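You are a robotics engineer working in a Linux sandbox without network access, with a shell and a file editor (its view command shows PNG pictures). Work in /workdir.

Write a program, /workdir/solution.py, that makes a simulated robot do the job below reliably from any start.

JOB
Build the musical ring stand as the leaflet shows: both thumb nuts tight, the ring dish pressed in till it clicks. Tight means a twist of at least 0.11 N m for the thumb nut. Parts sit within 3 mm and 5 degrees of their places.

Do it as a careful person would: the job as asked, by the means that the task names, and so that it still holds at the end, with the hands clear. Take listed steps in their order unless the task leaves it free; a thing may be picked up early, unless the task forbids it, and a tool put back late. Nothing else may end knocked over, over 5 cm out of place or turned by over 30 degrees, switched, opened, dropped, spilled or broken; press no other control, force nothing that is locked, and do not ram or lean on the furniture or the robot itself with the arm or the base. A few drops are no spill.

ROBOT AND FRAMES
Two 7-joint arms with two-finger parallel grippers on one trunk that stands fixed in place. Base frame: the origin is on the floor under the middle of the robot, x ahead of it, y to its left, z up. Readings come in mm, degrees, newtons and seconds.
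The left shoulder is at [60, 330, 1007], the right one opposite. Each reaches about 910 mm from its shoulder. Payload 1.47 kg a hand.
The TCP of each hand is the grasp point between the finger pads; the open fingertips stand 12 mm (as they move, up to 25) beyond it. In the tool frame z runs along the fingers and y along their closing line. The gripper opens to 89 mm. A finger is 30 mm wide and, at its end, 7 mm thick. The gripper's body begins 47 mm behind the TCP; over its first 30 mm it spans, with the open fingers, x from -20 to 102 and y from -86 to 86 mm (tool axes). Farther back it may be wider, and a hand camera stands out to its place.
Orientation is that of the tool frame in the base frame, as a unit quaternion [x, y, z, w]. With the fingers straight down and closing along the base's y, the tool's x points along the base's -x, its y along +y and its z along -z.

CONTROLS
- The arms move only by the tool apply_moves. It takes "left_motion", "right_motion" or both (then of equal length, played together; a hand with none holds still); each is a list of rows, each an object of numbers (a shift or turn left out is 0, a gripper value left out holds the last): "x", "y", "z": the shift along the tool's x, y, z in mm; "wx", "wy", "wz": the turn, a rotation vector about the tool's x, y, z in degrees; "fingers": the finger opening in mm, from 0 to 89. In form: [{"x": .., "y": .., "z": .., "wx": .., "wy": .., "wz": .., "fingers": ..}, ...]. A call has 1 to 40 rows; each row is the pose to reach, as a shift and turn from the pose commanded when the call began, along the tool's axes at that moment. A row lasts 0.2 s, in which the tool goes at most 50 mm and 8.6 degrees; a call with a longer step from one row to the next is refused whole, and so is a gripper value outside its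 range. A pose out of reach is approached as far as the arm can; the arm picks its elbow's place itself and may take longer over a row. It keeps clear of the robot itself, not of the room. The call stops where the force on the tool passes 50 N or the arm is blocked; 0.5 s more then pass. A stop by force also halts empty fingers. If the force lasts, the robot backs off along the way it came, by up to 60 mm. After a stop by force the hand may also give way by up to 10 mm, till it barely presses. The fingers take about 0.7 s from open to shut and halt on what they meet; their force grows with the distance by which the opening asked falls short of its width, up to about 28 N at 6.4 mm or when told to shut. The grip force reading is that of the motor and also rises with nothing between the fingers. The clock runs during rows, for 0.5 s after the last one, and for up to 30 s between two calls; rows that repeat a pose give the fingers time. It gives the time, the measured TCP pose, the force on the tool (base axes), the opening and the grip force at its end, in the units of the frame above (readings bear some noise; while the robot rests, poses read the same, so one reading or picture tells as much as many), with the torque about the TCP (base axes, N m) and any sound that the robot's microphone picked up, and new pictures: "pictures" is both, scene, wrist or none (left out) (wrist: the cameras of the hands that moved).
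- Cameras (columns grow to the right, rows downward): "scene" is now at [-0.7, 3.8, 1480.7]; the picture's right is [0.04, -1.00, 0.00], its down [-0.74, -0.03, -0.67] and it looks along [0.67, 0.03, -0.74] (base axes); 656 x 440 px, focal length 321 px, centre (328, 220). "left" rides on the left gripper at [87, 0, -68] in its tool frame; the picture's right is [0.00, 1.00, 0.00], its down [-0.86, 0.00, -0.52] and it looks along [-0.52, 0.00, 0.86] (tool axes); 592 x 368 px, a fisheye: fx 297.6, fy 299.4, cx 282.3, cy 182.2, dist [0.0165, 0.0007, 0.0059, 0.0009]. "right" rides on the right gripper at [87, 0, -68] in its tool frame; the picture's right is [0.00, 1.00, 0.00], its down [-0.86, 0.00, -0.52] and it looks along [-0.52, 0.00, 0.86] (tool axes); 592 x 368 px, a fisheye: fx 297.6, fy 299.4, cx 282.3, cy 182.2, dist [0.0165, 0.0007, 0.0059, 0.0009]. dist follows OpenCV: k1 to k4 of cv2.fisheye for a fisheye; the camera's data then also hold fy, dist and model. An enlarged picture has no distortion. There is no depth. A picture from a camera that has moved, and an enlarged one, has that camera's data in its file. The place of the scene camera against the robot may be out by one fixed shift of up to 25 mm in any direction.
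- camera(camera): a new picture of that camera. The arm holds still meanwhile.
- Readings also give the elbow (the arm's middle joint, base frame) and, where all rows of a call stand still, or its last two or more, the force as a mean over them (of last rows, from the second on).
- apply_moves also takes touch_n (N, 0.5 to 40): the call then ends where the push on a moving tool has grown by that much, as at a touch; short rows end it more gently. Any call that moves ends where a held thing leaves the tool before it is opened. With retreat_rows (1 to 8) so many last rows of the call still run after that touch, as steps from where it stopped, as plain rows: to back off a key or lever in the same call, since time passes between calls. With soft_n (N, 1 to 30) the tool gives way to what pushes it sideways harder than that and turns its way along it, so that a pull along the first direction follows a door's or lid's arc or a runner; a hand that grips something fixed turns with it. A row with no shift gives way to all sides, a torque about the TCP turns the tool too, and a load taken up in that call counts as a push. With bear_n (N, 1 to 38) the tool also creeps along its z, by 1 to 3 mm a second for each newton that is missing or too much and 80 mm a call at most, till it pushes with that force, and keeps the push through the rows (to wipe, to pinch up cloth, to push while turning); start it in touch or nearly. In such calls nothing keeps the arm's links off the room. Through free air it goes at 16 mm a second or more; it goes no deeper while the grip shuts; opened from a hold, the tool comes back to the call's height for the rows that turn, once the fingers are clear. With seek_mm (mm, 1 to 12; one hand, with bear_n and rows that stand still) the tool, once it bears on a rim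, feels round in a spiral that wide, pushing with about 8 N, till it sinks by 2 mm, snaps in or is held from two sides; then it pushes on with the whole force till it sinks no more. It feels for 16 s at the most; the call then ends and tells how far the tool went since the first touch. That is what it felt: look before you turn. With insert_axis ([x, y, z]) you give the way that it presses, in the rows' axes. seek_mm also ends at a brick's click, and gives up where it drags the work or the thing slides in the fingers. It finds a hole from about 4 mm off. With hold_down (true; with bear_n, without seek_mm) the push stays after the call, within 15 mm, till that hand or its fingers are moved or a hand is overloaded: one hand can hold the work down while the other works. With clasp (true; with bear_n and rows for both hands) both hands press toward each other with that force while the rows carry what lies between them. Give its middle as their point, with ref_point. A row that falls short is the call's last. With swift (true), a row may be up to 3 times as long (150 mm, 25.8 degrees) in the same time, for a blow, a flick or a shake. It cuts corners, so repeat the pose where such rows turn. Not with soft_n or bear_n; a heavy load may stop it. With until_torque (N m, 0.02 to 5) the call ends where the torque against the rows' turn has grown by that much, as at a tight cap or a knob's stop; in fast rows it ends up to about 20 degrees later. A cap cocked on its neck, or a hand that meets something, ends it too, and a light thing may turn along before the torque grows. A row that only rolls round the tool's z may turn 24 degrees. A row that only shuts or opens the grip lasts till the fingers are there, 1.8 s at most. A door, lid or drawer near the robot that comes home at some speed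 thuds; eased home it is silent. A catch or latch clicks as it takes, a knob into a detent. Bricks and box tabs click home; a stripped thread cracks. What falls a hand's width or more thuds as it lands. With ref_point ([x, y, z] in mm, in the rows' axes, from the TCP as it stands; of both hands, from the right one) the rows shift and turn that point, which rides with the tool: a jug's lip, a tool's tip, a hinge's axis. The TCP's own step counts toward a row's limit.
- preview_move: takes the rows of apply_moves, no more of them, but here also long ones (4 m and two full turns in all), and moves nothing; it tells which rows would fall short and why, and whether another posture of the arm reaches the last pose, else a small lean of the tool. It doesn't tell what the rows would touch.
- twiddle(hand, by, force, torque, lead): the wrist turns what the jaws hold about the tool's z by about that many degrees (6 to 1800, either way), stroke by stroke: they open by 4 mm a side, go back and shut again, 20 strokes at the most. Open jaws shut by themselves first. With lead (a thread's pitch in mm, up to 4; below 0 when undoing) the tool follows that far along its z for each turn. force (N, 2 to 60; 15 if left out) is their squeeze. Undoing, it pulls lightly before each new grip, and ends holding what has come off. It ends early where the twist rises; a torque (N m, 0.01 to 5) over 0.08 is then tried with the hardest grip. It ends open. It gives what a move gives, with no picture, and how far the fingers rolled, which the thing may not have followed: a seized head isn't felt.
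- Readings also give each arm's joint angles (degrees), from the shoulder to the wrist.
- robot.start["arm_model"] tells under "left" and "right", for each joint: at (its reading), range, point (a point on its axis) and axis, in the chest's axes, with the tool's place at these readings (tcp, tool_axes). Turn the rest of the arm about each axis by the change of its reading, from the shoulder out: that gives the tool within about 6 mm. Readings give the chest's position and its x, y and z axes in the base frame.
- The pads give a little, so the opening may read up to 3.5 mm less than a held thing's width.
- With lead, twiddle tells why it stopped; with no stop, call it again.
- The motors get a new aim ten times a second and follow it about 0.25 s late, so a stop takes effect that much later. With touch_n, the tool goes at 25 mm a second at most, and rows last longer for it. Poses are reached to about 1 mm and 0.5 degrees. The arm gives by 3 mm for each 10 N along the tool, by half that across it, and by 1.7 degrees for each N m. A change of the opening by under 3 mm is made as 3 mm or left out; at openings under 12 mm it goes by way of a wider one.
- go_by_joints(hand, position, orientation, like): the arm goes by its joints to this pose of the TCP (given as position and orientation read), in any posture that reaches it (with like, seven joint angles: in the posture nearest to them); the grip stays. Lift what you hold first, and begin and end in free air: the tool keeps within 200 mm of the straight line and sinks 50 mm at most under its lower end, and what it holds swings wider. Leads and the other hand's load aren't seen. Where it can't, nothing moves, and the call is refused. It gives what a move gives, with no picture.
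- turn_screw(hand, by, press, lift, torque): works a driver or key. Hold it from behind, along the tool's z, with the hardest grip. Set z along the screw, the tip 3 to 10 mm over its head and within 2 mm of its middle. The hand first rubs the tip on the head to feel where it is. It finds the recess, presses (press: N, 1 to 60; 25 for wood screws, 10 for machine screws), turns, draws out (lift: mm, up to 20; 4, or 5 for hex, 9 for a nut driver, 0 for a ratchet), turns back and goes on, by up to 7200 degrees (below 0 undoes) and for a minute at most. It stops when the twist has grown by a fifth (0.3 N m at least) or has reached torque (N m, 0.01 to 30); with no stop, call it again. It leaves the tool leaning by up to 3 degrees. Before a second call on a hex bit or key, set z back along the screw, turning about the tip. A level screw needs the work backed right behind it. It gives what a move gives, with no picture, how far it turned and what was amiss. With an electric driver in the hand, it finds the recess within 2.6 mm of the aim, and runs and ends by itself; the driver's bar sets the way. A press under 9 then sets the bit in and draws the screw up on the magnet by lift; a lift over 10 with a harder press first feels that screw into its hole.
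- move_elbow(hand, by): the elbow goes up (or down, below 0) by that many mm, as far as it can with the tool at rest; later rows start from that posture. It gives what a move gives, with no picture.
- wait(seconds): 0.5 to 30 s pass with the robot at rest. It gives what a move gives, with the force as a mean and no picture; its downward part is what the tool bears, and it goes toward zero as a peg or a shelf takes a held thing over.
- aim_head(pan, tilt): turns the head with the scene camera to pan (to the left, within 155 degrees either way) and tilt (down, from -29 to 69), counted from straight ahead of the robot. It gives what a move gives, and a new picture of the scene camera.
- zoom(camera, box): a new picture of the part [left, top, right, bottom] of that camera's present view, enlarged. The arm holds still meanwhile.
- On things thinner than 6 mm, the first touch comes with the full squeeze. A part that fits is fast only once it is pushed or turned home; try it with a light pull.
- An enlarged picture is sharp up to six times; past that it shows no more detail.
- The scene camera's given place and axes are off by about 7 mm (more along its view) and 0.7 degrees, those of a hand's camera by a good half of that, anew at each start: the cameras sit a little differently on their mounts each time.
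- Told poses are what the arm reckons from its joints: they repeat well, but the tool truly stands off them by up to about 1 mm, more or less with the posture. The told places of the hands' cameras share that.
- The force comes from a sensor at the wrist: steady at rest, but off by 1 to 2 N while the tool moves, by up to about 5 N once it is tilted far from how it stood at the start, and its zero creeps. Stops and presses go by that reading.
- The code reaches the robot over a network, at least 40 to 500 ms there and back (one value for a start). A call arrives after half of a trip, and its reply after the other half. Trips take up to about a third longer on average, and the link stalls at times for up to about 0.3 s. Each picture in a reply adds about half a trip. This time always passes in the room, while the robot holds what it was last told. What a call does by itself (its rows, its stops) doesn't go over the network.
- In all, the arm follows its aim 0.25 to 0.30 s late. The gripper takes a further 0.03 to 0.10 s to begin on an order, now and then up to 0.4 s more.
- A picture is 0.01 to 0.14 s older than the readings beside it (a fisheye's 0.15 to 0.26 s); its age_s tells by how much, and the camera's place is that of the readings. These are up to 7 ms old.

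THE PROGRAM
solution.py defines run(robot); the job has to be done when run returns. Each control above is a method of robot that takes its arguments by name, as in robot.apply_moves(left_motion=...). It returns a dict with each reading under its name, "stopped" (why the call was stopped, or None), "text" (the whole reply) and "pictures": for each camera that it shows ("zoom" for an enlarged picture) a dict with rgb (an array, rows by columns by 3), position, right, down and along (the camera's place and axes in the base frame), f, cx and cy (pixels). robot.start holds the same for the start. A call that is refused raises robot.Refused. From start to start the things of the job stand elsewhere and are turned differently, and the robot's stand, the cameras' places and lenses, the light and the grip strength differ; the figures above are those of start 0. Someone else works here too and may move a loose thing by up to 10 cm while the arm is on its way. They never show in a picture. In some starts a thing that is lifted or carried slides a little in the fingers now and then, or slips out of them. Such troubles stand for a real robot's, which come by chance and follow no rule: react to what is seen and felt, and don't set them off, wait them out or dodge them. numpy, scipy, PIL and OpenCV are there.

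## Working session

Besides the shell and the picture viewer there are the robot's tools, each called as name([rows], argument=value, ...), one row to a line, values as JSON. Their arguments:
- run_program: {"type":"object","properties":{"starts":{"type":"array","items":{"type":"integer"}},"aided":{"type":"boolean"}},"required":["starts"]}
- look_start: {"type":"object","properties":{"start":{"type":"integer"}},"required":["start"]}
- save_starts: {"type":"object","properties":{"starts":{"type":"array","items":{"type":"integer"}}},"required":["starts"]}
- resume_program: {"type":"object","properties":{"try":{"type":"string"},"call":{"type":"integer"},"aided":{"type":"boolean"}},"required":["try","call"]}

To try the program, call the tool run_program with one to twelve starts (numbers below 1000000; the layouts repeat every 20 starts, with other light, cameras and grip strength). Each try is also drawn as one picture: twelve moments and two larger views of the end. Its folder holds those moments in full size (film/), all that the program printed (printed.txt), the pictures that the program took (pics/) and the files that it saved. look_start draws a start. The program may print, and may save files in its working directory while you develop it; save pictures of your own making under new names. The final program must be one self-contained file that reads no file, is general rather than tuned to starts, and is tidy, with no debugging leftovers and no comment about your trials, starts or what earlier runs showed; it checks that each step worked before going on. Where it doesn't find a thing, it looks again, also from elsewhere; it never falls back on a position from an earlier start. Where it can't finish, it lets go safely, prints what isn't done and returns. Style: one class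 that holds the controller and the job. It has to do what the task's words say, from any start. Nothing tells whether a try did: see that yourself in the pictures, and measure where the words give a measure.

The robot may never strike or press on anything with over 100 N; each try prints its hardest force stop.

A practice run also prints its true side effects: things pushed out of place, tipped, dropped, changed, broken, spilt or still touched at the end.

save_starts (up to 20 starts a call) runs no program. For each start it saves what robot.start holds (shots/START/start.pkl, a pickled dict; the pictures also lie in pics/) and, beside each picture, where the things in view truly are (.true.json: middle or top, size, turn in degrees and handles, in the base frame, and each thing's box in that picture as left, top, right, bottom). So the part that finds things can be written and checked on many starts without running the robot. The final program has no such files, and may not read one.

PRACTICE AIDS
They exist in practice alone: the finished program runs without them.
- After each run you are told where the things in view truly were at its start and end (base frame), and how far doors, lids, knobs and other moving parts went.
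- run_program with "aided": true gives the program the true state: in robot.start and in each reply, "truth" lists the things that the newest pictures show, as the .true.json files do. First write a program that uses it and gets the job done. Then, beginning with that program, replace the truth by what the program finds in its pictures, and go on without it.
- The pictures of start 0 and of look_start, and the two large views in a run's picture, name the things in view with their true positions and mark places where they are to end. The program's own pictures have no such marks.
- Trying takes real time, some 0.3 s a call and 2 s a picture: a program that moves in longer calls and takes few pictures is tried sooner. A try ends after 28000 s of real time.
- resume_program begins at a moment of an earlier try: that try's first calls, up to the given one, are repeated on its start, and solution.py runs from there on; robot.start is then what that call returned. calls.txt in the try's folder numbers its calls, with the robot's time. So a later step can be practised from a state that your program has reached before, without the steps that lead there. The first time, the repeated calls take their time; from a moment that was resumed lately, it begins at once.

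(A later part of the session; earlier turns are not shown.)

```bash
cd /workdir; sed -n 1,440p dev/p5_job.py
```

```text
CELL = 2.0
MAP_CORNER, MAP_SIZE = np.array([200.0, -800.0]), (500, 800)
COVER_HEIGHT = PLINTH_TOP + PILLAR_BODY
THREAD = 5.2
TWIST = 0.16
ATTEMPTS = 10
SEATS = {
    "movement": ([flat(0, 0, PLINTH_TOP)], SIDES, 13),
    "nut": ([flat(x, 0, PLINTH_TOP + EAR + THREAD) for x in STUDS], ROUND, 4),
    "pillar": ([flat(x, y, PLINTH_TOP - TENON) for x, y in CORNERS], (0, 90, 180, 270), TENON),
    "long pane": ([flat(0, y, PLINTH_TOP) for y in (-43, 43)], SIDES, PILLAR_BODY),
    "short pane": ([flat(x, 0, PLINTH_TOP, 90) for x in (-58, 58)], SIDES, PILLAR_BODY),
    "cover": ([flat(0, 0, COVER_HEIGHT)], SIDES, 13),
    "dish": ([flat(0, 0, PLINTH_TOP + 7.4)], range(0, 360, 15), COVER_HEIGHT + 22 - PLINTH_TOP - 7.4),
}
SURE = 0.75
LARGE = ["plinth", "cover", "pane holder", "pillar holder"]
SMALL = ["movement", "nut 1", "nut 2", "dish"]
PARTS = LOOSE + [name for slots in RACKS.values() for name in slots]
ORDER = ["movement", "nut 1", "nut 2", *RACKS["pillar holder"], *RACKS["pane holder"], "cover", "dish"]


def cells(points):
    """The cells of the height map that hold the points."""
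    index = ((points[..., :2] - MAP_CORNER) / CELL).astype(int)
    return np.clip(index[..., 0], 0, MAP_SIZE[0] - 1), np.clip(index[..., 1], 0, MAP_SIZE[1] - 1)


def block(corner, other, low, high):
    """Points that fill the room between two corners on the table and two heights over it."""
    return np.mgrid[corner[0]:other[0]:5, corner[1]:other[1]:5, TABLE + low:TABLE + high + 1:5].reshape(3, -1).T


def widened(heights, margin):
    return cv2.dilate(heights, cv2.getStructuringElement(cv2.MORPH_ELLIPSE, (2 * round(margin / CELL) + 1,) * 2))


def headroom(heights, poses, points):
    """For each pose, the least height of the points over the map."""
    rooms = []
    for some in np.array_split(poses.astype(np.float32), len(poses) // 200 + 1):
        world = points.astype(np.float32) @ some[:, :3, :3].transpose(0, 2, 1) + some[:, None, :3, 3]
        rooms.append((world[..., 2] - heights[cells(world)]).min(axis=1))
    return np.concatenate(rooms)


def arm_headroom(heights, arm, joints):
    """For each row of joint angles, the least height of the wrist and the forearm over the map."""
    elbow, wrist = np.moveaxis(forward(arm, joints)[1][:, (3, 5)], 1, 0)
    points = np.stack([wrist, 0.7 * wrist + 0.3 * elbow])
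    return (points[..., 2] - 62 - widened(heights, 55)[cells(points)]).min(axis=0)


def surface(shape):
    return np.vstack([shape["edges"][::2, :3], shape["faces"][::2, :3]])


def gap_between(one, other):
    """How far two poses differ, in mm and degrees."""
    step = untwist(inv(one) @ other)
    return norm(step[:3]), norm(step[3:])


class RingStandBuilder:
    """Drives the robot and builds the stand. A step that goes wrong raises RuntimeError and is tried afresh."""

    def __init__(self, robot):
        self.robot = robot
        self.mishaps = (RuntimeError, ValueError, LookupError, robot.Refused)
        self.state = dict(robot.start)
        chest = frame(self.state["chest position"], np.transpose(self.state["chest axes"]))
        self.arms = {hand: {"at": arm["at"], "range": np.array(arm["range"]), "point": apply(chest, arm["point"]),
                            "axis": np.array(arm["axis"]) @ chest[:3, :3].T,
                            "tool": chest @ frame(arm["tcp"], np.transpose(arm["tool_axes"]))}
                     for hand, arm in self.state["arm_model"].items()}
        self.aim = {hand: self.tool(hand) for hand in HANDS}
        self.lenses = {hand: self.state["pictures"][hand] for hand in HANDS}
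        self.mounts = {hand: MOUNT for hand in HANDS}
        self.whites = {}
        self.table_corner = np.array([330.0, -600.0])
        self.surroundings = np.full(MAP_SIZE, TABLE, np.float32)
        self.mapped = False
        self.grasps = {kind: [dict(grasp) for grasp in grasps] for kind, grasps in GRASPS.items()}
        self.loose = {}
        self.seated = {}
        self.fast = set()
        self.lost = set()
        self.last_seen = {}
        self.held = None
        self.worker = "right"

    # Moving

    def call(self, control, **arguments):
        reply = getattr(self.robot, control)(**arguments)
        self.state.update({"heard": None, **reply})
        return reply

    def tool(self, hand):
        return frame(self.state[hand + "_position"], Rotation.from_quat(self.state[hand + "_orientation"]).as_matrix())

    def follow(self, hand, waypoints, step=45.0, hold=0, fingers=None, **options):
        """Takes the tool through the poses. Tells whether it came to the last of them."""
        path, last = [], self.aim[hand]
        for pose in waypoints:
            change = untwist(inv(last) @ pose)
            count = int(np.ceil(max(norm(change[:3]) / step, norm(change[3:]) / 7.5, 0.01)))
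            path += [last @ twist(change * (k + 1) / count) for k in range(count)]
            last = pose
        path += [last] * hold
        for first in range(0, len(path), 22):
            steps = [untwist(inv(self.aim[hand]) @ pose) for pose in path[first:first + 22]]
            if not self.play(hand, steps, fingers, **options):
                return False
        return True

    def play(self, hand, steps, fingers=None, **options):
        """Plays rows of shifts and turns, and keeps track of the commanded pose. Tells whether all were played."""
        rows = [dict(zip(("x", "y", "z", "wx", "wy", "wz"), step.tolist())) for step in steps]
        if fingers is not None and not self.holds(hand):
            rows[0]["fingers"] = float(fingers)
        stopped = self.call("apply_moves", **{hand + "_motion": rows}, **options)["stopped"]
        goal = self.aim[hand] @ twist(steps[-1])
        shift, swing = gap_between(goal, self.tool(hand))
        arrived = not stopped and shift < 12 + 0.6 * norm(self.state[hand + "_ft_force"]) and swing < 4
        self.aim[hand] = goal if arrived else self.tool(hand)
        self.check_hold(hand)
        return arrived

    def correct_aim(self, hand, tool):
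        """Draws the tracked command toward where the resting tool is, allowing for the arm's coarse steps."""
        error, coarseness = untwist(inv(self.aim[hand]) @ tool), np.repeat((0.5, 0.25), 3)
        self.aim[hand] = self.aim[hand] @ twist(error - np.clip(error, -coarseness, coarseness) / 2)

    def roll(self, hand, angle, step=20.0, **options):
        steps = np.linspace(np.zeros(6), np.r_[np.zeros(5), angle], int(abs(angle) / step) + 2)
        return self.play(hand, [*steps[1:], steps[-1]], **options)

    def grip(self, hand, opening):
        self.call("apply_moves", **{hand + "_motion": [{"fingers": float(min(opening, 89))}]})

    def holds(self, hand):
        return bool(self.held) and self.held["hand"] == hand

    def check_hold(self, hand):
        if self.holds(hand) and (self.state[hand + "_opening"] + 1 < 0.5 * self.held["width"]
                                 or "left the tool" in str(self.state["stopped"])):
            self.lose(self.held["name"], "slipped out of the fingers")

    def lose(self, name, reason):
        """Gives a part up for lost near its last known place, and breaks off the step."""
        self.last_seen[name] = self.parts()[name]
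        if name != "plinth" and name not in self.fast:
            self.lost.add(name)
            self.seated.pop(name, None)
            self.loose.pop(name, None)
        if self.held and self.held["name"] == name:
            self.held = None
        raise RuntimeError(f"the {name} {reason}")

    def swing_to(self, hand, pose):
        """Goes to a pose by the joints, into a posture that leaves them room."""
        joints = solve(self.arms[hand], pose[None])[0][0]
        self.call("go_by_joints", hand=hand, position=pose[:3, 3].tolist(), like=joints.tolist(),
                  orientation=Rotation.from_matrix(pose[:3, :3]).as_quat().tolist())
        self.aim[hand] = pose if gap_between(pose, self.tool(hand))[0] < 4 else self.tool(hand)
        self.check_hold(hand)

    def way_to(self, hand, goal, opening):
        """Poses that lead over all that is in the way: as straight as the arm can, turning as its joints would."""
        arm, start = self.arms[hand], self.aim[hand]
        now, end = np.array(self.state[hand + "_joint angles"]), solve(arm, goal[None])[0][0]
        shares = np.linspace(0, 1, 41)[:, None]
        swung = forward(arm, now + shares * (end - now))[0]
        swung[0], swung[-1] = start, goal
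        straight = start[:3, 3] + shares * (goal[:3, 3] - start[:3, 3])
        points = [hand_shape(opening)["fine"], hand_shape(opening)["coarse"]]
        if self.holds(hand):
            points.append(apply(self.held["pose"], surface(model(self.held["name"]))))
        heights, ways = np.maximum(widened(self.height_map(foreign=False), 20), self.surroundings), []
        for bend in (0, 0.5, 1):
            path = swung.copy()
            path[:, :3, 3] = straight + bend * (swung[:, :3, 3] - straight)
            joints, strain = solve(arm, path)
            lacking = np.maximum(12 - headroom(heights, path, np.vstack(points)),
                                 -arm_headroom(self.height_map(), arm, joints) * np.isfinite(strain))
            path[:, 2, 3] = np.maximum(path[:, 2, 3], (path[:, 2, 3] + lacking)[lacking > 0].max(initial=0))
            ways.append((np.isinf(solve(arm, path)[1]).sum(), bend, path))
            if ways[-1][0] == 0:
                break
        count = np.clip(np.ceil(max(norm(goal[:3, 3] - start[:3, 3]) / 42, np.abs(end - now).max() / 12)), 2, 40)
        return list(min(ways)[2][np.linspace(0, 40, int(count) + 1).round().astype(int)])

    def travel(self, hand, goal, fingers=None):
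        way = self.way_to(hand, goal, round(max(fingers or 0, self.state[hand + "_opening"])))
        if not self.follow(hand, [way[0], *way, way[-1], goal], hold=2, fingers=fingers):
            self.follow(hand, [raised(self.aim[hand], max(0, TABLE + 260 - self.aim[hand][2, 3]))])
            self.swing_to(hand, raised(goal, max(0, TABLE + 200 - goal[2, 3])))
            if not self.follow(hand, [goal], hold=2, fingers=fingers):
                raise RuntimeError(f"the {hand} hand could not get to its place")

    def park(self, hand):
        """Takes a hand to its own side, from where its camera looks at the work."""
        pose = frame((500, 370 * HANDS[hand], TABLE + 290), downward(-90 * HANDS[hand], -15))
        if gap_between(self.aim[hand], pose)[0] > 5:
            self.travel(hand, pose, fingers=89)

    # Seeing

    def parts(self):
        """The pose of each part whose place is known."""
        poses = {**self.loose, **{name: self.loose["plinth"] @ seat for name, seat in self.seated.items()
                                  if "plinth" in self.loose}}
        if self.held:
            poses[self.held["name"]] = self.aim[self.held["hand"]] @ self.held["pose"]
        return poses

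    def looks_of(self, name):
        """A part's model; that of the plinth takes in all that is built onto it."""
        if name != "plinth" or not self.seated:
            return model(name)
        pieces = [(model(name), np.eye(4))] + [(model(other), seat) for other, seat in self.seated.items()]
        return {**model(name), **joined(pieces), "twins": np.eye(4)[None], "sketches": {}}

    def picture(self, hand, points, margin, least=0.0):
        """An enlarged picture of the points from a hand's camera, with a margin and a least width in mm."""
        lens = self.lenses[hand]
        local = apply(inv(self.aim[hand] @ self.mounts[hand]), points)
        aside = norm(local[:, :2], axis=1)
        pixels = local[:, :2] * (lens["f"] * np.arctan2(aside, local[:, 2]) / np.maximum(aside, 1e-6))[:, None]
        middle = (pixels.max(axis=0) + pixels.min(axis=0)) / 2 + (lens["cx"], lens["cy"])
        size = np.array(lens["rgb"].shape[1::-1])
        scale = lens["f"] / norm(local, axis=1).mean()
        half = np.clip(max(np.ptp(pixels, axis=0).max() / 2 + margin * scale, least * scale / 2), 45, 160)
        middle = np.clip(middle, (half, 30), size - (half, 30))
        tall = min(half, middle[1], size[1] - middle[1])
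        box = np.r_[middle - (half, tall), middle + (half, tall)].round().astype(int).tolist()
        shot = self.call("zoom", camera=hand, box=box)["pictures"]["zoom"]
        told = Rotation.from_matrix(np.transpose([shot["right"], shot["down"], shot["along"]])).as_matrix()
        tool = frame(shot["position"], told) @ inv(MOUNT)
        self.correct_aim(hand, tool)
        image = cv2.GaussianBlur(shot["rgb"].astype(np.float32), (0, 0), 0.8)
        grain = np.median(np.hypot(*(norm(cv2.Sobel(image, cv2.CV_32F, dx, 1 - dx, scale=0.125), axis=2) for dx in (0, 1))))
        if hand not in self.whites:
            red, green, blue = np.moveaxis(image, 2, 0)
            self.whites[hand] = np.median(image[(green > 60) & (red - blue < 0.33 * red)], axis=0)
        hands = [(hand_shape(round(self.state[side + "_opening"]), side != hand), tool if side == hand else self.aim[side], 1.5)
                 for side in HANDS]
        return {"hand": hand, "tool": tool, "camera": tool @ self.mounts[hand], "f": shot["f"],
                "centre": np.array([shot["cx"], shot["cy"]]) - 0.5, "image": image / np.float32(np.clip(grain, 0.8, 2.5)),
                "colours": colour_maps(image, self.whites[hand]), "edge maps": {}, "hands": hands, "screens": hands}

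    def screened(self, view, *apart):
        """The view with all known parts but some as things that may hide others."""
        apart += tuple(self.seated) if "plinth" in apart else ()
        parts = [(model(name), pose, 0.4) for name, pose in self.parts().items() if name not in apart]
        return {**view, "screens": view["hands"] + parts}

    def calibrate(self, hand):
        """Finds how the camera sits on its hand, from the look of the fingers. Tells whether they showed."""
        views = []
        for opening in (89, 50, 20):
            self.grip(hand, opening)
            shape = fingers_shape(self.state[hand + "_opening"])
            view = self.picture(hand, apply(self.aim[hand], shape["edges"][:, :3]), 11)
            views.append({**view, "camera": MOUNT, "screens": [], "shape": shape})
        pose = sweep(shape, [np.eye(4)], views[-1:], grid(12, 0.5, *MOUNT[:3, :2].T), 0.6)[0]
        pose, _ = fit(None, pose, views, (2, 2, 4, 0, 0, 0), 3, MOUNT)
        pose, share = fit(None, pose, views, (4, 4, 4, 1, 1, 1), 2, pose @ MOUNT)
        if share > 0.35:
            self.mounts[hand] = inv(pose) @ MOUNT
        return share > 0.35

    def overview(self, hand, x, y):
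        """A picture straight down on a piece of the table."""
        self.travel(hand, camera_over(x, y, 490, 28), fingers=89)
        return self.picture(hand, ring(275, TABLE, x + 20, y), 0)

    def survey(self, offset):
        """Checks that the known parts are where they were, and finds the others and the room about them."""
        views = []
        for hand, side in HANDS.items():
            self.park(other_hand(hand))
            views += [self.overview(hand, 620 + offset[0], y * side + offset[1]) for y in (125, 375)]
        self.take_stock(views)
        for name in self.missing():
            self.track_down(name, views, offset / 2)
        if "plinth" not in self.loose:
            raise RuntimeError("the plinth is not to be seen")
        if not self.missing():
            self.map_surroundings(views)

    def take_stock(self, views):
        for name, pose in list(self.loose.items()):
            others = [self.screened(view, name) for view in views]
            if verify(self.looks_of(name), pose, others, (1.5, 1.5, 0.5, 0, 0, 1))[0] < 0.6:
                self.last_seen[name] = self.loose.pop(name)
        for name in LOOSE:
            if name == "movement" and not self.mapped and set(LARGE) <= set(self.loose):
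                self.find_table_corner(views)
                self.map_surroundings(views)
            if name in self.missing() and name not in self.lost:
                self.detect(name, views)
            if name in RACKS and name in self.loose:
                self.read_rack(name, views)

    def missing(self):
        return [name for name in PARTS if name not in self.loose and name not in self.seated]

    def search(self, name, views, places, upset, hints=()):
        """How surely the views show a part at one of the places, and its pose, turned as it was if it can be."""
        kind, views = self.looks_of(name), [self.screened(view, name) for view in views]
        places = places[self.open_table(places)]
        sureness, pose = recognise(kind, views, self.open_table, places, upset, hints)
        if name in LARGE and name in self.last_seen and pose[:3, 0] @ self.last_seen[name][:3, 0] < 0:
            pose = pose @ flat(0, 0, 0, 180)
        return sureness, pose

    def detect(self, name, views):
        """Searches the whole table for a part in any of its ways of resting. Tells whether it was found."""
        sureness, pose = self.search(name, views, block((330, -600), (930, 540), 20, 20), False)
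        if sureness > SURE:
            self.loose[name] = pose
        return sureness > SURE

    def read_rack(self, rack, views):
        """Finds which way round a holder stands and which of the missing parts are in it."""
        views, trials = [self.screened(view) for view in views], []
        wanted = {name: slot for name, slot in RACKS[rack].items() if name in self.missing() and name not in self.lost}
        for yaw in SIDES:
            holder = self.loose[rack] @ flat(0, 0, 0, yaw)
            seen = {name: verify(model(name), holder @ slot, views, (1, 1, 0.5, 0, 0, 1)) for name, slot in wanted.items()}
            trials.append((holder, {name: pose for name, (sureness, pose) in seen.items() if sureness > 0.35}))
        self.loose[rack], found = max(trials, key=lambda trial: len(trial[1]))
        self.loose.update(found)

    def track_down(self, name, views, offset):
        """Looks closely for a missing part where it was last, and then where the table shows something like it."""
        middle = model(name)["middle"]
        if name in self.last_seen and self.hunt(name, apply(self.last_seen[name], middle) + offset):
            return
        self.hunt(name, apply(self.search(name, views, block((330, -600), (930, 540), 5, 95), True)[1], middle))

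    def viewpoints(self, hand, spot):
        """Up to three poses of the tool from which its camera sees a spot from different sides."""
        poses = np.array([camera_on(spot, 300, downward(yaw, tilt)) for yaw in ROUND for tilt in (0, 15, 30, 45, 60)])
        costs = solve(self.arms[hand], poses)[1]
        shape, chosen = hand_shape(89), []
        costs[headroom(widened(self.height_map(), 20), poses, np.vstack([shape["fine"], shape["coarse"]])) < 15] = np.inf
        sights = poses[:, :3, :3] @ MOUNT[:3, 2]
        while len(chosen) < 3 and np.isfinite(costs).any():
            apart = norm(sights[:, None] - sights[chosen], axis=2).min(axis=1) if chosen else -norm(sights[:, :2], axis=1)
            chosen.append((costs - 4 * apart).argmin())
            costs[chosen] = np.inf
        return poses[chosen]

    def hunt(self, name, spot):
        """Looks for a part from several sides of a spot, however it has fallen. Tells whether it was found."""
        hand, spot, views = "left" if spot[1] > 0 else "right", np.r_[spot[:2], TABLE + 25], []
        self.park(other_hand(hand))
        for pose in self.viewpoints(hand, spot):
            self.travel(hand, pose, fingers=89)
            views.append(self.picture(hand, ring(130, spot[2], *spot[:2]), 0))
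        return len(views) > 1 and self.identify(name, views, spot)

    def identify(self, name, views, spot):
        """Searches close views of a spot for a part, also in its seats and its holder. Tells whether it was found."""
        hints = [self.loose[rack] @ slot for rack in RACKS for other, slot in RACKS[rack].items()
                 if rack in self.loose and kind_of(other) == kind_of(name)]
        hints += list(self.loose["plinth"] @ self.open_seats(name)) if "plinth" in self.loose and kind_of(name) in SEATS else []
        hints = [hint for hint in hints + [self.last_seen.get(name, np.eye(4))] if norm(hint[:3, 3] - spot) < 150]
        hints = distinct(model(name), np.array(hints), 3) if hints else ()
        sureness, pose = self.search(name, views, block(spot[:2] - 150, spot[:2] + 150, 5, 125), True, hints)
        if sureness > SURE:
            self.lost.discard(name)
            seat = self.seat_at(name, pose)
            if seat is None:
                self.loose[name] = righted(self.looks_of(name), pose)
            else:
                self.seated[name] = seat
        return sureness > SURE

    def open_table(self, points):
        return (points[:, :2] > self.table_corner + 4).all(axis=1) & (self.surroundings[cells(points)] <= TABLE)

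    def seat_at(self, name, pose):
        """The open seat that a part at a pose has fallen into, if any."""
        if kind_of(name) not in SEATS or "plinth" not in self.loose:
            return None
        twins = inv(self.loose["plinth"]) @ pose @ model(name)["twins"]
        for seat, depth in itertools.product(self.open_seats(name), (0, 2, 4) if kind_of(name) == "nut" else (0,)):
            shift, swing = gap_between(raised(seat, -depth), twins[np.einsum("nij,ij->n", twins[:, :3, :3], seat[:3, :3]).argmax()])
            if shift < 2.5 and swing < 4.2:
                return raised(seat, -depth)
        return None

    def find_table_corner(self, views):
        views = [self.screened(view) for view in views]
        front = table_edge(views, 0, range(560, 330, -2), (-280, 400))
        right = table_edge(views, 1, range(-260, -640, -2), (500, 900))
        self.table_corner = np.array([front or 330, right or -600])

    def map_surroundings(self, views):
        """Notes what stands behind and beside the parts (the leaflet, other work) as walls to keep off."""
        marks, long_marks = np.zeros((2, *MAP_SIZE), np.uint8)
        for view in views:
            signs = (outlines(view)[:2].sum(axis=0) > 0.8) | ndimage.binary_erosion(view["colours"][WHITE] > 0.5, iterations=2)
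            labels, _ = ndimage.label(signs & unexplained(self.screened(view), 10), np.ones((3, 3)))
            spans = np.array([0] + [max(side.stop - side.start for side in sides) for sides in ndimage.find_objects(labels)])
            for layer, least in ((marks, 15), (long_marks, 190)):
                rows, columns = np.nonzero(spans[labels] > least)
                layer[cells(on_level(view, np.c_[columns, rows], TABLE))] = 1
        x, y = MAP_CORNER[:, None, None] + CELL * np.indices(MAP_SIZE)
        behind = np.maximum.accumulate(long_marks * (x > 780) * (y > self.table_corner[1] + 25), axis=0) | (x > 960)
        beside = np.maximum.accumulate(marks * (y > 500) * (x > self.table_corner[0] + 25), axis=1) | (y > 660)
        leaning = np.minimum(behind * 20 + 5 * CELL * np.cumsum(behind, axis=0), 280)
        self.surroundings = widened(np.float32(TABLE + np.maximum(leaning, beside * 150)), 6)
        self.mapped = True
        if not self.missing():
            nearest = np.min([apply(pose, model(name)["middle"])[:2] for name, pose in self.loose.items()], axis=0)
            self.table_corner = np.where(self.table_corner == (330, -600), nearest - 20, self.table_corner)

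    def refine(self, name, view):
        """Fits a part that stands about where it was last seen. Tells whether it is in view."""
        kind, pose, view = self.looks_of(name), self.loose[name], self.screened(view, name)
        upright, lean = abs(pose[2, 2]) > 0.9, 0 if is_resting(kind, pose) else 1.5
        swivel = 0 if kind_of(name) == "nut" and upright else 3
        if upright and lean:
            pose, share = locate(kind, pose, [view], (3, 3, 0.5, lean, lean / 3, swivel), pose)
        else:
            pose, share = locate(kind, pose, [view], (3, 3, 0.5, lean, lean, swivel), frame(apply(pose, kind["middle"])))
        best = (share + 0.4 * colour_agreement(kind, pose, view), pose)
        if best[0] < 0.8 and name == "plinth":
            self.last_seen[name] = self.loose[name]
            elsewhere = self.search(name, [view], block(pose[:2, 3] - 130, pose[:2, 3] + 130, 20, 20), False)
            best = max(best, elsewhere, key=lambda entry: entry[0])
        if best[0] > 0.7:
            self.loose[name] = best[1]
```

```bash
cd /workdir; sed -n 441,871p dev/p5_job.py
```

```text
        return best[0] > 0.7

    def look(self, hand, name, margin=18):
        """Takes a close picture of a part and measures it anew."""
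        view = self.picture(hand, apply(self.loose[name], self.looks_of(name)["corners"]), margin, 160)
        if not self.refine(name, view):
            self.lose(name, "is not where it was")
        return view

    def stereo(self, hand, name):
        """The tool's pose, and pictures of the plinth and a part from both hands that agree on where the plinth is."""
        stand = self.looks_of("plinth")
        points = np.vstack([apply(self.loose["plinth"], stand["corners"]), apply(self.parts()[name], model(name)["corners"])])
        far, near = (self.picture(side, points, 8) for side in (other_hand(hand), hand))
        if not self.refine("plinth", far):
            self.lose("plinth", "is not where it was")
        from_far = self.loose["plinth"]
        from_near, share = locate(stand, from_far, [self.screened(near, "plinth")], (2, 2, 0.5, 0, 0, 0.4), from_far)
        if share < 0.5 or self.held and name == "cover":
            return near["tool"], [self.screened(far, name)]
        self.loose["plinth"] = from_near
        far["camera"] = from_near @ inv(from_far) @ far["camera"]
        return near["tool"], [self.screened(view, name) for view in (near, far)]

    def gauge_held(self, tool, views):
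        """Measures how the held part sits in the fingers. Tells whether the views show it."""
        kind, pose = model(self.held["name"]), tool @ self.held["pose"]
        across, axes = 0.7 if views[0]["hand"] == self.held["hand"] else 1.9, pose @ self.held["contact"]
        found, share = locate(kind, pose, views, (3, across, 3, 1, 4, 1.9), axes)
        if share < 0.6:
            wider = locate(kind, pose, views, (5, across, 5, 1, 10, 1.9), axes)
            found, share = wider if wider[1] > share + 0.1 else (found, share)
        if share > 0.4:
            self.held["pose"] = inv(tool) @ found
        return share > 0.4

    # Planning

    def height_map(self, *apart, foreign=True):
        """How high things stand over each cell of the table, leaving out some parts and the one in the hand."""
        heights = self.surroundings.copy() if foreign else np.full(MAP_SIZE, TABLE, np.float32)
        solids = [apply(pose, corners) for name, pose in self.parts().items() for corners in model(name)["solids"]
                  if name not in apart and not (self.held and self.held["name"] == name)]
        layer = np.zeros_like(heights)
        for corners in sorted(solids, key=lambda corners: corners[:, 2].max()):
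            cv2.fillConvexPoly(layer, cv2.convexHull(np.int32(np.c_[cells(corners)][:, ::-1])), corners[:, 2].max())
        return np.maximum(heights, layer)

    def rate(self, name, poses, grasps, rise=0.0):
        """The cost of each grasp of a part at each of the poses, for each hand; infinite where it can't be done."""
        heights = self.height_map(name)
        fine, coarse = widened(heights, 3), widened(heights, 7)
        tools = poses[:, None] @ np.array([grasp["pose"] for grasp in grasps])
        room = np.full(tools.shape[:2], -1.0)
        for k, grasp in enumerate(grasps):
            opening = min(89, round(grasp["width"]) + GAPE)
            shape, closed = hand_shape(opening), backed(tools[:, k], fingertip(opening) - fingertip(grasp["width"]))
            free = closed[:, 2, 2] < -0.1
            free[free] = headroom(fine, closed[free], shape["fine"]) > 1
            room[free, k] = np.minimum(*(headroom(coarse, backed(tools[free, k], back), shape["coarse"]) for back in (0, 30))) - 4
        costs = np.full((*room.shape, len(HANDS)), np.inf)
        for k, hand in enumerate(HANDS):
            arm, chosen = self.arms[hand], tools[room > 0]
            joints, strain = solve(arm, chosen)
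            strain = np.maximum(strain, solve(arm, raised(chosen, rise) if rise else hovering(chosen), joints)[1])
            strain[arm_headroom(heights, arm, joints) < 0] = np.inf
            across = np.maximum(0, -HANDS[hand] * chosen[:, 1, 3]) / 300
            like_other_view = np.maximum(0, -HANDS[hand] * chosen[:, 1, 0] - 0.5) * 2 * (rise > 0)
            costs[room > 0, k] = strain + across + like_other_view + 2 / (room[room > 0] + 3)
        return costs + np.array([grasp["cost"] for grasp in grasps])[:, None] / 2

    def free_places(self, name, reserved=None):
        """Resting poses for a part, spread over the free parts of the table."""
        kind, heights = model(name), self.height_map(name)
        if reserved is not None:
            cv2.fillConvexPoly(heights, cv2.convexHull(np.int32(np.c_[cells(reserved)][:, ::-1])), TABLE + 40)
        x, y = MAP_CORNER[:, None, None] + CELL * np.indices(MAP_SIZE)
        heights[(x < self.table_corner[0] + 20) | (y < self.table_corner[1] + 20)] = TABLE + 300
        merit = np.minimum(CELL * ndimage.distance_transform_edt(heights <= TABLE), 80)
        merit = np.where((merit > 22) & (x < 720), merit - np.hypot(x - 520, y) / 10, -np.inf)
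        poses = []
        for _ in range(12):
            best = np.unravel_index(merit.argmax(), MAP_SIZE)
            if np.isfinite(merit[best]):
                poses += [flat(x[best], y[best], 0, yaw) @ rest for rest, _ in kind["rests"][:3] for yaw in ROUND]
                merit[np.hypot(x - x[best], y - y[best]) < 60] = -np.inf
        poses = np.array(poses).reshape(-1, 4, 4)
        return poses[headroom(widened(heights, 10), poses, surface(kind)) > -0.5]

    def route(self, name, *wishes):
        """Like cheapest_way; where the usual grasps won't do, it adds the best makeshift ones."""
        grasps = self.grasps[kind_of(name)]
        plan = self.cheapest_way(name, grasps, *wishes)
        if plan is None:
            others, points = makeshift_grasps(kind_of(name)), surface(model(name))
            costs = self.rate(name, self.loose[name][None], others)[0].min(axis=1)
            usable = [others[k] for k in np.argsort(costs) if np.isfinite(costs[k]) and encloses(others[k], points)]
            plan = self.cheapest_way(name, grasps + usable[:60], *wishes) if usable else None
        return plan

    def cheapest_way(self, name, grasps, goals, penalties, rise, final, reserved):
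        """The first transfer (hand, grasp, pose, whether that is a goal) on the cheapest way to one of the goals."""
        start = self.rate(name, self.loose[name][None], grasps)[0]
        poses, costs = goals, self.rate(name, goals, grasps, rise) + np.reshape(penalties, (-1, 1, 1))
        if final:
            costs[:, [not grasp["final"] for grasp in grasps]] = np.inf
        if (start + costs).min() > 3.5 and name != "plinth":
            places = self.free_places(name, reserved)
            rates, between = self.rate(name, places, grasps), np.full((len(places), 1, 1), np.inf)
            for _ in range(3):
                onward = np.concatenate([costs, rates + between]).min(axis=0)
                between = 2.5 + (rates + onward).min(axis=(1, 2), keepdims=True, initial=np.inf)
            poses, costs = np.concatenate([goals, places]), np.concatenate([costs, rates + between])
        best = np.unravel_index((start + costs).argmin(), costs.shape)
        if not np.isfinite((start + costs)[best]):
            return None
        return list(HANDS)[best[2]], grasps[best[1]], poses[best[0]], best[0] < len(goals)

    # Handling

    def take(self, name, hand, grasp):
        """Picks a part up. Tells False if a close look shows it so far off that the plan no longer holds."""
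        self.park(other_hand(hand))
        planned = self.loose[name]
        self.travel(hand, hovering(planned @ grasp["pose"]), fingers=min(89, grasp["width"] + GAPE))
        self.look(hand, name)
        shift, swing = gap_between(planned, self.loose[name])
        if shift > 8 or swing > 8:
            return False
        tool = raised(self.loose[name] @ grasp["pose"], -grasp["dive"])
        self.follow(hand, [backed(tool, 45), backed(tool, 32)], hold=1)
        self.follow(hand, [backed(tool, 4)], step=5, touch_n=5)
        if gap_between(self.aim[hand], tool)[0] < 6:
            self.follow(hand, [tool], step=2, hold=1, touch_n=4)
        reached = gap_between(self.aim[hand], tool)[0] < 2.5
        if reached:
            self.grip(hand, 0)
        if not (reached and 0.5 * grasp["width"] < self.state[hand + "_opening"] + 1 < grasp["width"] + 4):
            grasp["cost"] += 1
            self.let_go(hand, grasp["width"])
            self.lose(name, "did not come between the fingers")
        origin = self.loose.pop(name)
        self.held = {"name": name, "hand": hand, "width": grasp["width"], "pose": inv(tool) @ origin,
                     "contact": grasp["contact"], "origin": origin, "grasp": grasp}
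        self.follow(hand, [raised(self.aim[hand], 22)], step=7)
        return True

    def let_go(self, hand, width):
        self.held = None
        self.grip(hand, width + GAPE)
        clear = raised(backed(self.aim[hand], 30), 6)
        self.follow(hand, [clear], step=10)
        self.follow(hand, [raised(backed(clear, 15), 50)], hold=2)

    def lower(self, hand, goal, force=4.0):
        """Lowers the tool till it touches, at most a little past the goal. Gives how far above the goal it ends."""
        if self.aim[hand][2, 3] < goal[2, 3] + 4 or self.follow(hand, [raised(goal, 3)], step=4, touch_n=force):
            self.follow(hand, [raised(goal, -2.5)], step=1.2, hold=1, touch_n=force)
        return self.tool(hand)[2, 3] - goal[2, 3]

    def set_down(self, pose, outcome=None):
        """Puts the held part down in a pose, from which it may settle into another."""
        hand, name, width = (self.held[key] for key in ("hand", "name", "width"))
        self.travel(hand, raised(pose @ inv(self.held["pose"]), 18))
        view = self.picture(hand, apply(self.parts()[name], model(name)["corners"]), 12, 80)
        self.gauge_held(view["tool"], [self.screened(view, name)])
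        goal = pose @ inv(self.held["pose"])
        self.follow(hand, [raised(goal, 14)], step=10, hold=1)
        self.lower(hand, goal, 3)
        self.loose[name] = pose if outcome is None else outcome
        self.let_go(hand, width)
        self.look(hand, name)

    def put_back(self):
        if self.held:
            self.set_down(self.held["origin"])

    def bring(self, name, goals, penalties=0.0, rise=0.0, final=True, reserved=None):
        """Gets a part into a hand that can take it to one of the goals, by way of the table if need be."""
        if self.held and self.held["name"] == name and self.held["grasp"]["final"] >= final:
            costs = self.rate(name, goals, [self.held["grasp"]], rise)[:, 0, list(HANDS).index(self.held["hand"])]
            if np.isfinite(costs).any():
                return goals[costs.argmin()]
        self.put_back()
        if name not in self.loose:
            raise RuntimeError(f"the {name} is not to be seen")
        for _ in range(8):
            plan = self.route(name, goals, penalties, rise, final, reserved)
            if plan is None:
                if reserved is None and self.make_room(name):
                    continue
                break
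            hand, grasp, pose, arrives = plan
            if self.take(name, hand, grasp):
                if arrives:
                    return pose
                self.set_down(pose)
        raise RuntimeError(f"found no way to handle the {name}")

    def put_aside(self, name, reserved):
        """Moves a part to a free place outside the reserved outline."""
        places = self.free_places(name, reserved)
        self.set_down(self.bring(name, places, 2.5 * (places[:, 2, 2] < 0.9), final=False, reserved=reserved))

    def topple(self, name):
        """Lays a nut that stands on its head on its side, by letting it go on its rim, tilted past its balance."""
        places, rim = self.free_places(name), frame((10.4, 0, 27))
        lying = places[np.abs(places[:, 2, 2]) < 0.5]
        tilted = raised(lying @ rim @ frame(rotation=turn(Y, 37)) @ inv(rim), -2.4)
        pose = self.bring(name, tilted, final=False)
        self.set_down(pose, lying[norm(tilted - pose, axis=(1, 2)).argmin()])

    def make_room(self, name):
        """Moves the nearest small part away from one that is hemmed in. Tells whether there was one."""
        middles = {other: apply(pose, model(other)["middle"]) for other, pose in self.loose.items()}
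        reserved = ring(130, TABLE, *middles[name][:2])
        for distance, other in sorted((norm(middles[other] - middles[name]), other) for other in SMALL if other in middles):
            if 0 < distance < 125 and self.route(other, self.free_places(other, reserved), 0, 0, False, reserved):
                self.put_aside(other, reserved)
                return True
        return False

    # The job

    def reach_to(self, poses):
        """How far poses lie from the farther shoulder."""
        return np.max([norm(poses[..., :2, 3] - arm["point"][0][:2], axis=-1) for arm in self.arms.values()], axis=0)

    def place_plinth(self):
        """Brings the plinth to where both arms can work on it, after clearing small parts from there."""
        self.put_back()
        now = self.loose["plinth"]
        small = [name for name in SMALL if name in self.loose]
        goals = np.array([flat(x, y, TABLE, heading(now) + yaw) for yaw in range(-90, 90, 15)
                          for x in range(400, 700, 12) for y in range(-150, 151, 12)])
        points = np.vstack([box(-75, 75, -60, 60, 0, 0), grid(100, 6)[(np.abs(grid(100, 6)) <= (75, 60, 0)).all(axis=1)]])
        outlines = goals[:, None, :2, 3] + points[:8, :2] @ goals[:, :2, :2].transpose(0, 2, 1)
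        fixed = self.height_map("plinth", *small)
        goals = goals[(outlines > self.table_corner + 12).all(axis=(1, 2)) & (headroom(widened(fixed, 14), goals, points) > -1)]
        blocking = {name: headroom(widened(self.height_map(*(set(self.loose) - {name})), 36), goals, points) < -1
                    for name in small}
        costs = (np.maximum(self.reach_to(goals), 585) + 0.03 * norm(goals[:, :2, 3] - now[:2, 3], axis=1)
                 + 8 * (1 - goals[:, :3, 0] @ now[:3, 0]) + sum(blocked * (5 if "nut" in name else 25) for name, blocked in blocking.items())
                 + 12 * (headroom(widened(fixed, 35), goals, points) < -1))
        if self.reach_to(now) < max(620, costs.min(initial=np.inf)) and is_resting(model("plinth"), now):
            return
        best = costs.argmin()
        reserved = apply(goals[best], box(-100, 100, -85, 85, 0, 0))
        for name in small:
            if blocking[name][best]:
                self.put_aside(name, reserved)
        self.set_down(self.bring("plinth", goals[best][None], rise=60))

    def open_seats(self, name):
        """The places in the plinth's frame where a part may still go, in each of its turns."""
        seats, yaws, _ = SEATS[kind_of(name)]
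        taken = [pose[:2, 3] for other, pose in self.seated.items() if kind_of(other) == kind_of(name)]
        return np.array([seat @ flat(0, 0, 0, yaw) for seat in seats for yaw in yaws
                         if all(norm(seat[:2, 3] - spot) > 10 for spot in taken)])

    def tool_at(self, seat):
        """The pose of the tool that puts the held part on a seat."""
        return self.loose["plinth"] @ seat @ inv(self.held["pose"])

    def line_up(self, seat, height):
        """Brings the held part to a height straight over its seat, going by both hands' cameras."""
        hand = self.held["hand"]
        for _ in range(4):
            if not self.gauge_held(*self.stereo(hand, self.held["name"])):
                raise RuntimeError(f"the {self.held['name']} does not sit in the fingers as it should")
            goal = raised(self.tool_at(seat), height)
            shift, swing = gap_between(self.aim[hand], goal)
            level = raised(goal, max(0, self.aim[hand][2, 3] - goal[2, 3]))
            self.follow(hand, [level, level, goal], step=25, hold=2)
            if shift < 2 and swing < 1.5:
                return
        raise RuntimeError(f"the {self.held['name']} does not come to rest over its place")

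    def build_in(self, name):
        """Puts a part in its place, makes it fast if it is a nut or the dish, and checks how it sits."""
        if name in self.seated:
            for hand in HANDS:
                self.park(hand)
        else:
            self.seated[name], self.worker = self.put_in(name), self.held["hand"]
            self.let_go(self.worker, self.held["width"])
        if name not in self.fast and kind_of(name) in ("nut", "dish"):
            (self.press_home if name == "dish" else self.screw_down)(self.worker, name)
            self.fast.add(name)
            self.let_go(self.worker, 21)
        self.inspect(self.worker, name)

    def put_in(self, name):
        """Takes a part to a seat and lowers it into that, a little to the side after each landing on a rim."""
        if kind_of(name) == "nut" and name in self.loose and self.loose[name][2, 2] < -0.7:
            self.topple(name)
        entry, plinth = SEATS[kind_of(name)][2], self.loose["plinth"]
        seat = inv(plinth) @ self.bring(name, plinth @ self.open_seats(name), rise=entry + 25)
        hand = self.held["hand"]
        self.park(other_hand(hand))
        self.travel(hand, raised(self.tool_at(seat), self.looks_of("plinth")["corners"][:, 2].max() + 12 - seat[2, 3]))
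        for x, y in ((0, 0), (0, 0), (1, 1), (-1, -1), (1, -1), (-1, 1)):
            self.line_up(seat @ flat(x, y, 0), entry + 4)
            goal = self.tool_at(seat @ flat(x, y, 0))
            if self.lower(hand, goal, 8) < np.clip(entry / 2, 2.3, 6):
                return seat
            self.follow(hand, [raised(self.aim[hand], goal[2, 3] + entry + 4 - self.aim[hand][2, 3])], step=10, hold=2)
        raise RuntimeError(f"the {name} does not go in")

    def over(self, hand, name, height, opening):
        """The pose of an upright tool, turned as it is now, with its fingertips at a height of a part's axis."""
        return frame(apply(self.parts()[name], (height + fingertip(opening)) * Z), downward(heading(self.aim[hand]) + 180))

    def press_home(self, hand, name):
        """Presses on the dish at both sides of its cone, a little harder each time, till it clicks."""
        self.park(hand)
        self.travel(hand, self.over(hand, name, 135, 27), fingers=27)
        self.inspect(hand, name)
        self.follow(hand, [self.over(hand, name, 128, 27)], hold=2)
        idle = self.state[hand + "_ft_force"][2]
        if self.lower(hand, self.over(hand, name, 79, 27), 5) > 5:
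            raise RuntimeError("the fingers do not get down to the dish")
        for _ in range(14):
            self.follow(hand, [raised(self.aim[hand], -2)], hold=1)
            if any(sound in str(self.state["heard"]) for sound in ("snap", "click")):
                return self.follow(hand, [self.over(hand, name, 100, 27)], step=6)
            if self.state[hand + "_ft_force"][2] - idle > 34:
                break
        raise RuntimeError("the dish does not click")

    def regrip_nut(self, hand, name):
        """Opens the fingers, winds the wrist back, measures the nut and takes it again. Gives the idle twist."""
        arm = self.arms[hand]
        self.grip(hand, 21 + GAPE)
        self.roll(hand, -135 - self.state[hand + "_joint angles"][6] * (arm["axis"][6] @ arm["tool"][:3, 2]))
        view = self.look(hand, "plinth", 8)
        pose, share = fit(model(name), self.parts()[name], [self.screened(view, name)], (0, 0, 2, 0, 0, 0), 2)
        if share < 0.3:
            self.lose(name, "is not on its stud")
        self.seated[name] = inv(self.loose["plinth"]) @ pose
        self.follow(hand, [self.over(hand, name, 19, 21)], step=10, hold=3)
        idle = self.state[hand + "_ft_torque"][2]
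        self.grip(hand, 0)
        return idle

    def screw_down(self, hand, name):
        """Runs a nut down its stud and tightens it, pressing all the while so that the plinth can't turn along."""
        self.travel(hand, self.over(hand, name, 40, 21), fingers=21 + GAPE)
        for _ in range(24):
            self.regrip_nut(hand, name)
            self.follow(hand, [raised(self.aim[hand], -1.7)])
            if not self.roll(hand, 270, 15, until_torque=0.09) and self.seated[name][2, 3] < PLINTH_TOP + EAR + 1.6:
                if self.tighten(hand, self.regrip_nut(hand, name)):
                    return
        raise RuntimeError(f"the {name} does not get tight")

    def tighten(self, hand, idle):
        """Turns the gripped nut by small steps. Tells whether it took the twist that makes it tight."""
        self.follow(hand, [raised(self.aim[hand], -2.3)], hold=1)
        peak = 0.0
        for _ in range(30):
            self.roll(hand, 2)
            now = self.state[hand + "_ft_torque"][2] - idle
            peak = max(peak, now)
            if now >= TWIST or now < peak - 0.03 > 0.1:
                return True
        return False

    def inspect(self, hand, name):
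        """Checks that a part sits in its place."""
        views = self.stereo(hand, name)[1]
        seat = self.parts()[name]
        pose, share = fit(model(name), seat, views, (2, 2, 3, 2, 2, 2), 3)
        shift, swing = gap_between(seat, pose)
        if share < 0.4 or shift > 2.8 or swing > 4.5:
            self.lose(name, "does not sit in its place")

    def get_ready(self):
        """Turns the hands so that their fingers show against the table, and calibrates the cameras."""
        for hand in ("right", "left"):
            self.swing_to(hand, camera_over(600, 220 * HANDS[hand], 420, 50))
        for hand, side in HANDS.items():
            for x, y in ((600, 220), (650, 300), (560, 150), (650, 150)):
                self.follow(hand, [camera_over(x, y * side, 420, 50)], hold=2)
                if self.calibrate(hand):
                    break
            else:
                raise RuntimeError(f"the {hand} camera does not show its fingers")

    def lift_hands(self):
        """Raises both hands clear of the work, with nothing in them but a part that was picked up."""
        for hand in HANDS:
            if not self.holds(hand) and self.state[hand + "_opening"] < 89 - GAPE:
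                self.grip(hand, self.state[hand + "_opening"] + GAPE)
            self.follow(hand, [raised(self.aim[hand], max(0, TABLE + 200 - self.aim[hand][2, 3]))], step=20)

    def persist(self, step, *arguments):
        """Does a step. After a mishap it looks over the table anew, each time from elsewhere, and tries again."""
        for attempt in range(ATTEMPTS):
            try:
                if attempt:
                    self.lift_hands()
                if attempt % 2 == 0:
                    self.put_back()
                if not self.held and (attempt or not self.loose):
                    self.survey(turn(Z, 140 * attempt) @ X * 40 * min(attempt, 1))
                return step(*arguments)
            except self.mishaps as mishap:
                print(f"Trouble: {mishap}.")
        raise RuntimeError("too many mishaps")

    def stand_clear(self):
        """Puts down what is still held and takes both hands away."""
        for step in (self.lift_hands, self.put_back, *(functools.partial(self.park, hand) for hand in HANDS)):
            try:
                step()
            except self.mishaps as mishap:
                print(f"Trouble: {mishap}.")

    def build(self):
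        remaining = list(ORDER)
        try:
            self.get_ready()
            self.persist(self.place_plinth)
            while remaining:
                self.persist(self.build_in, remaining[0])
                remaining.pop(0)
            print("The ring stand is built: both nuts are tight and the dish has clicked in.")
        except self.mishaps as mishap:
            print(f"Giving up: {mishap}. Not done: {', '.join(remaining)}.")
        self.stand_clear()
```

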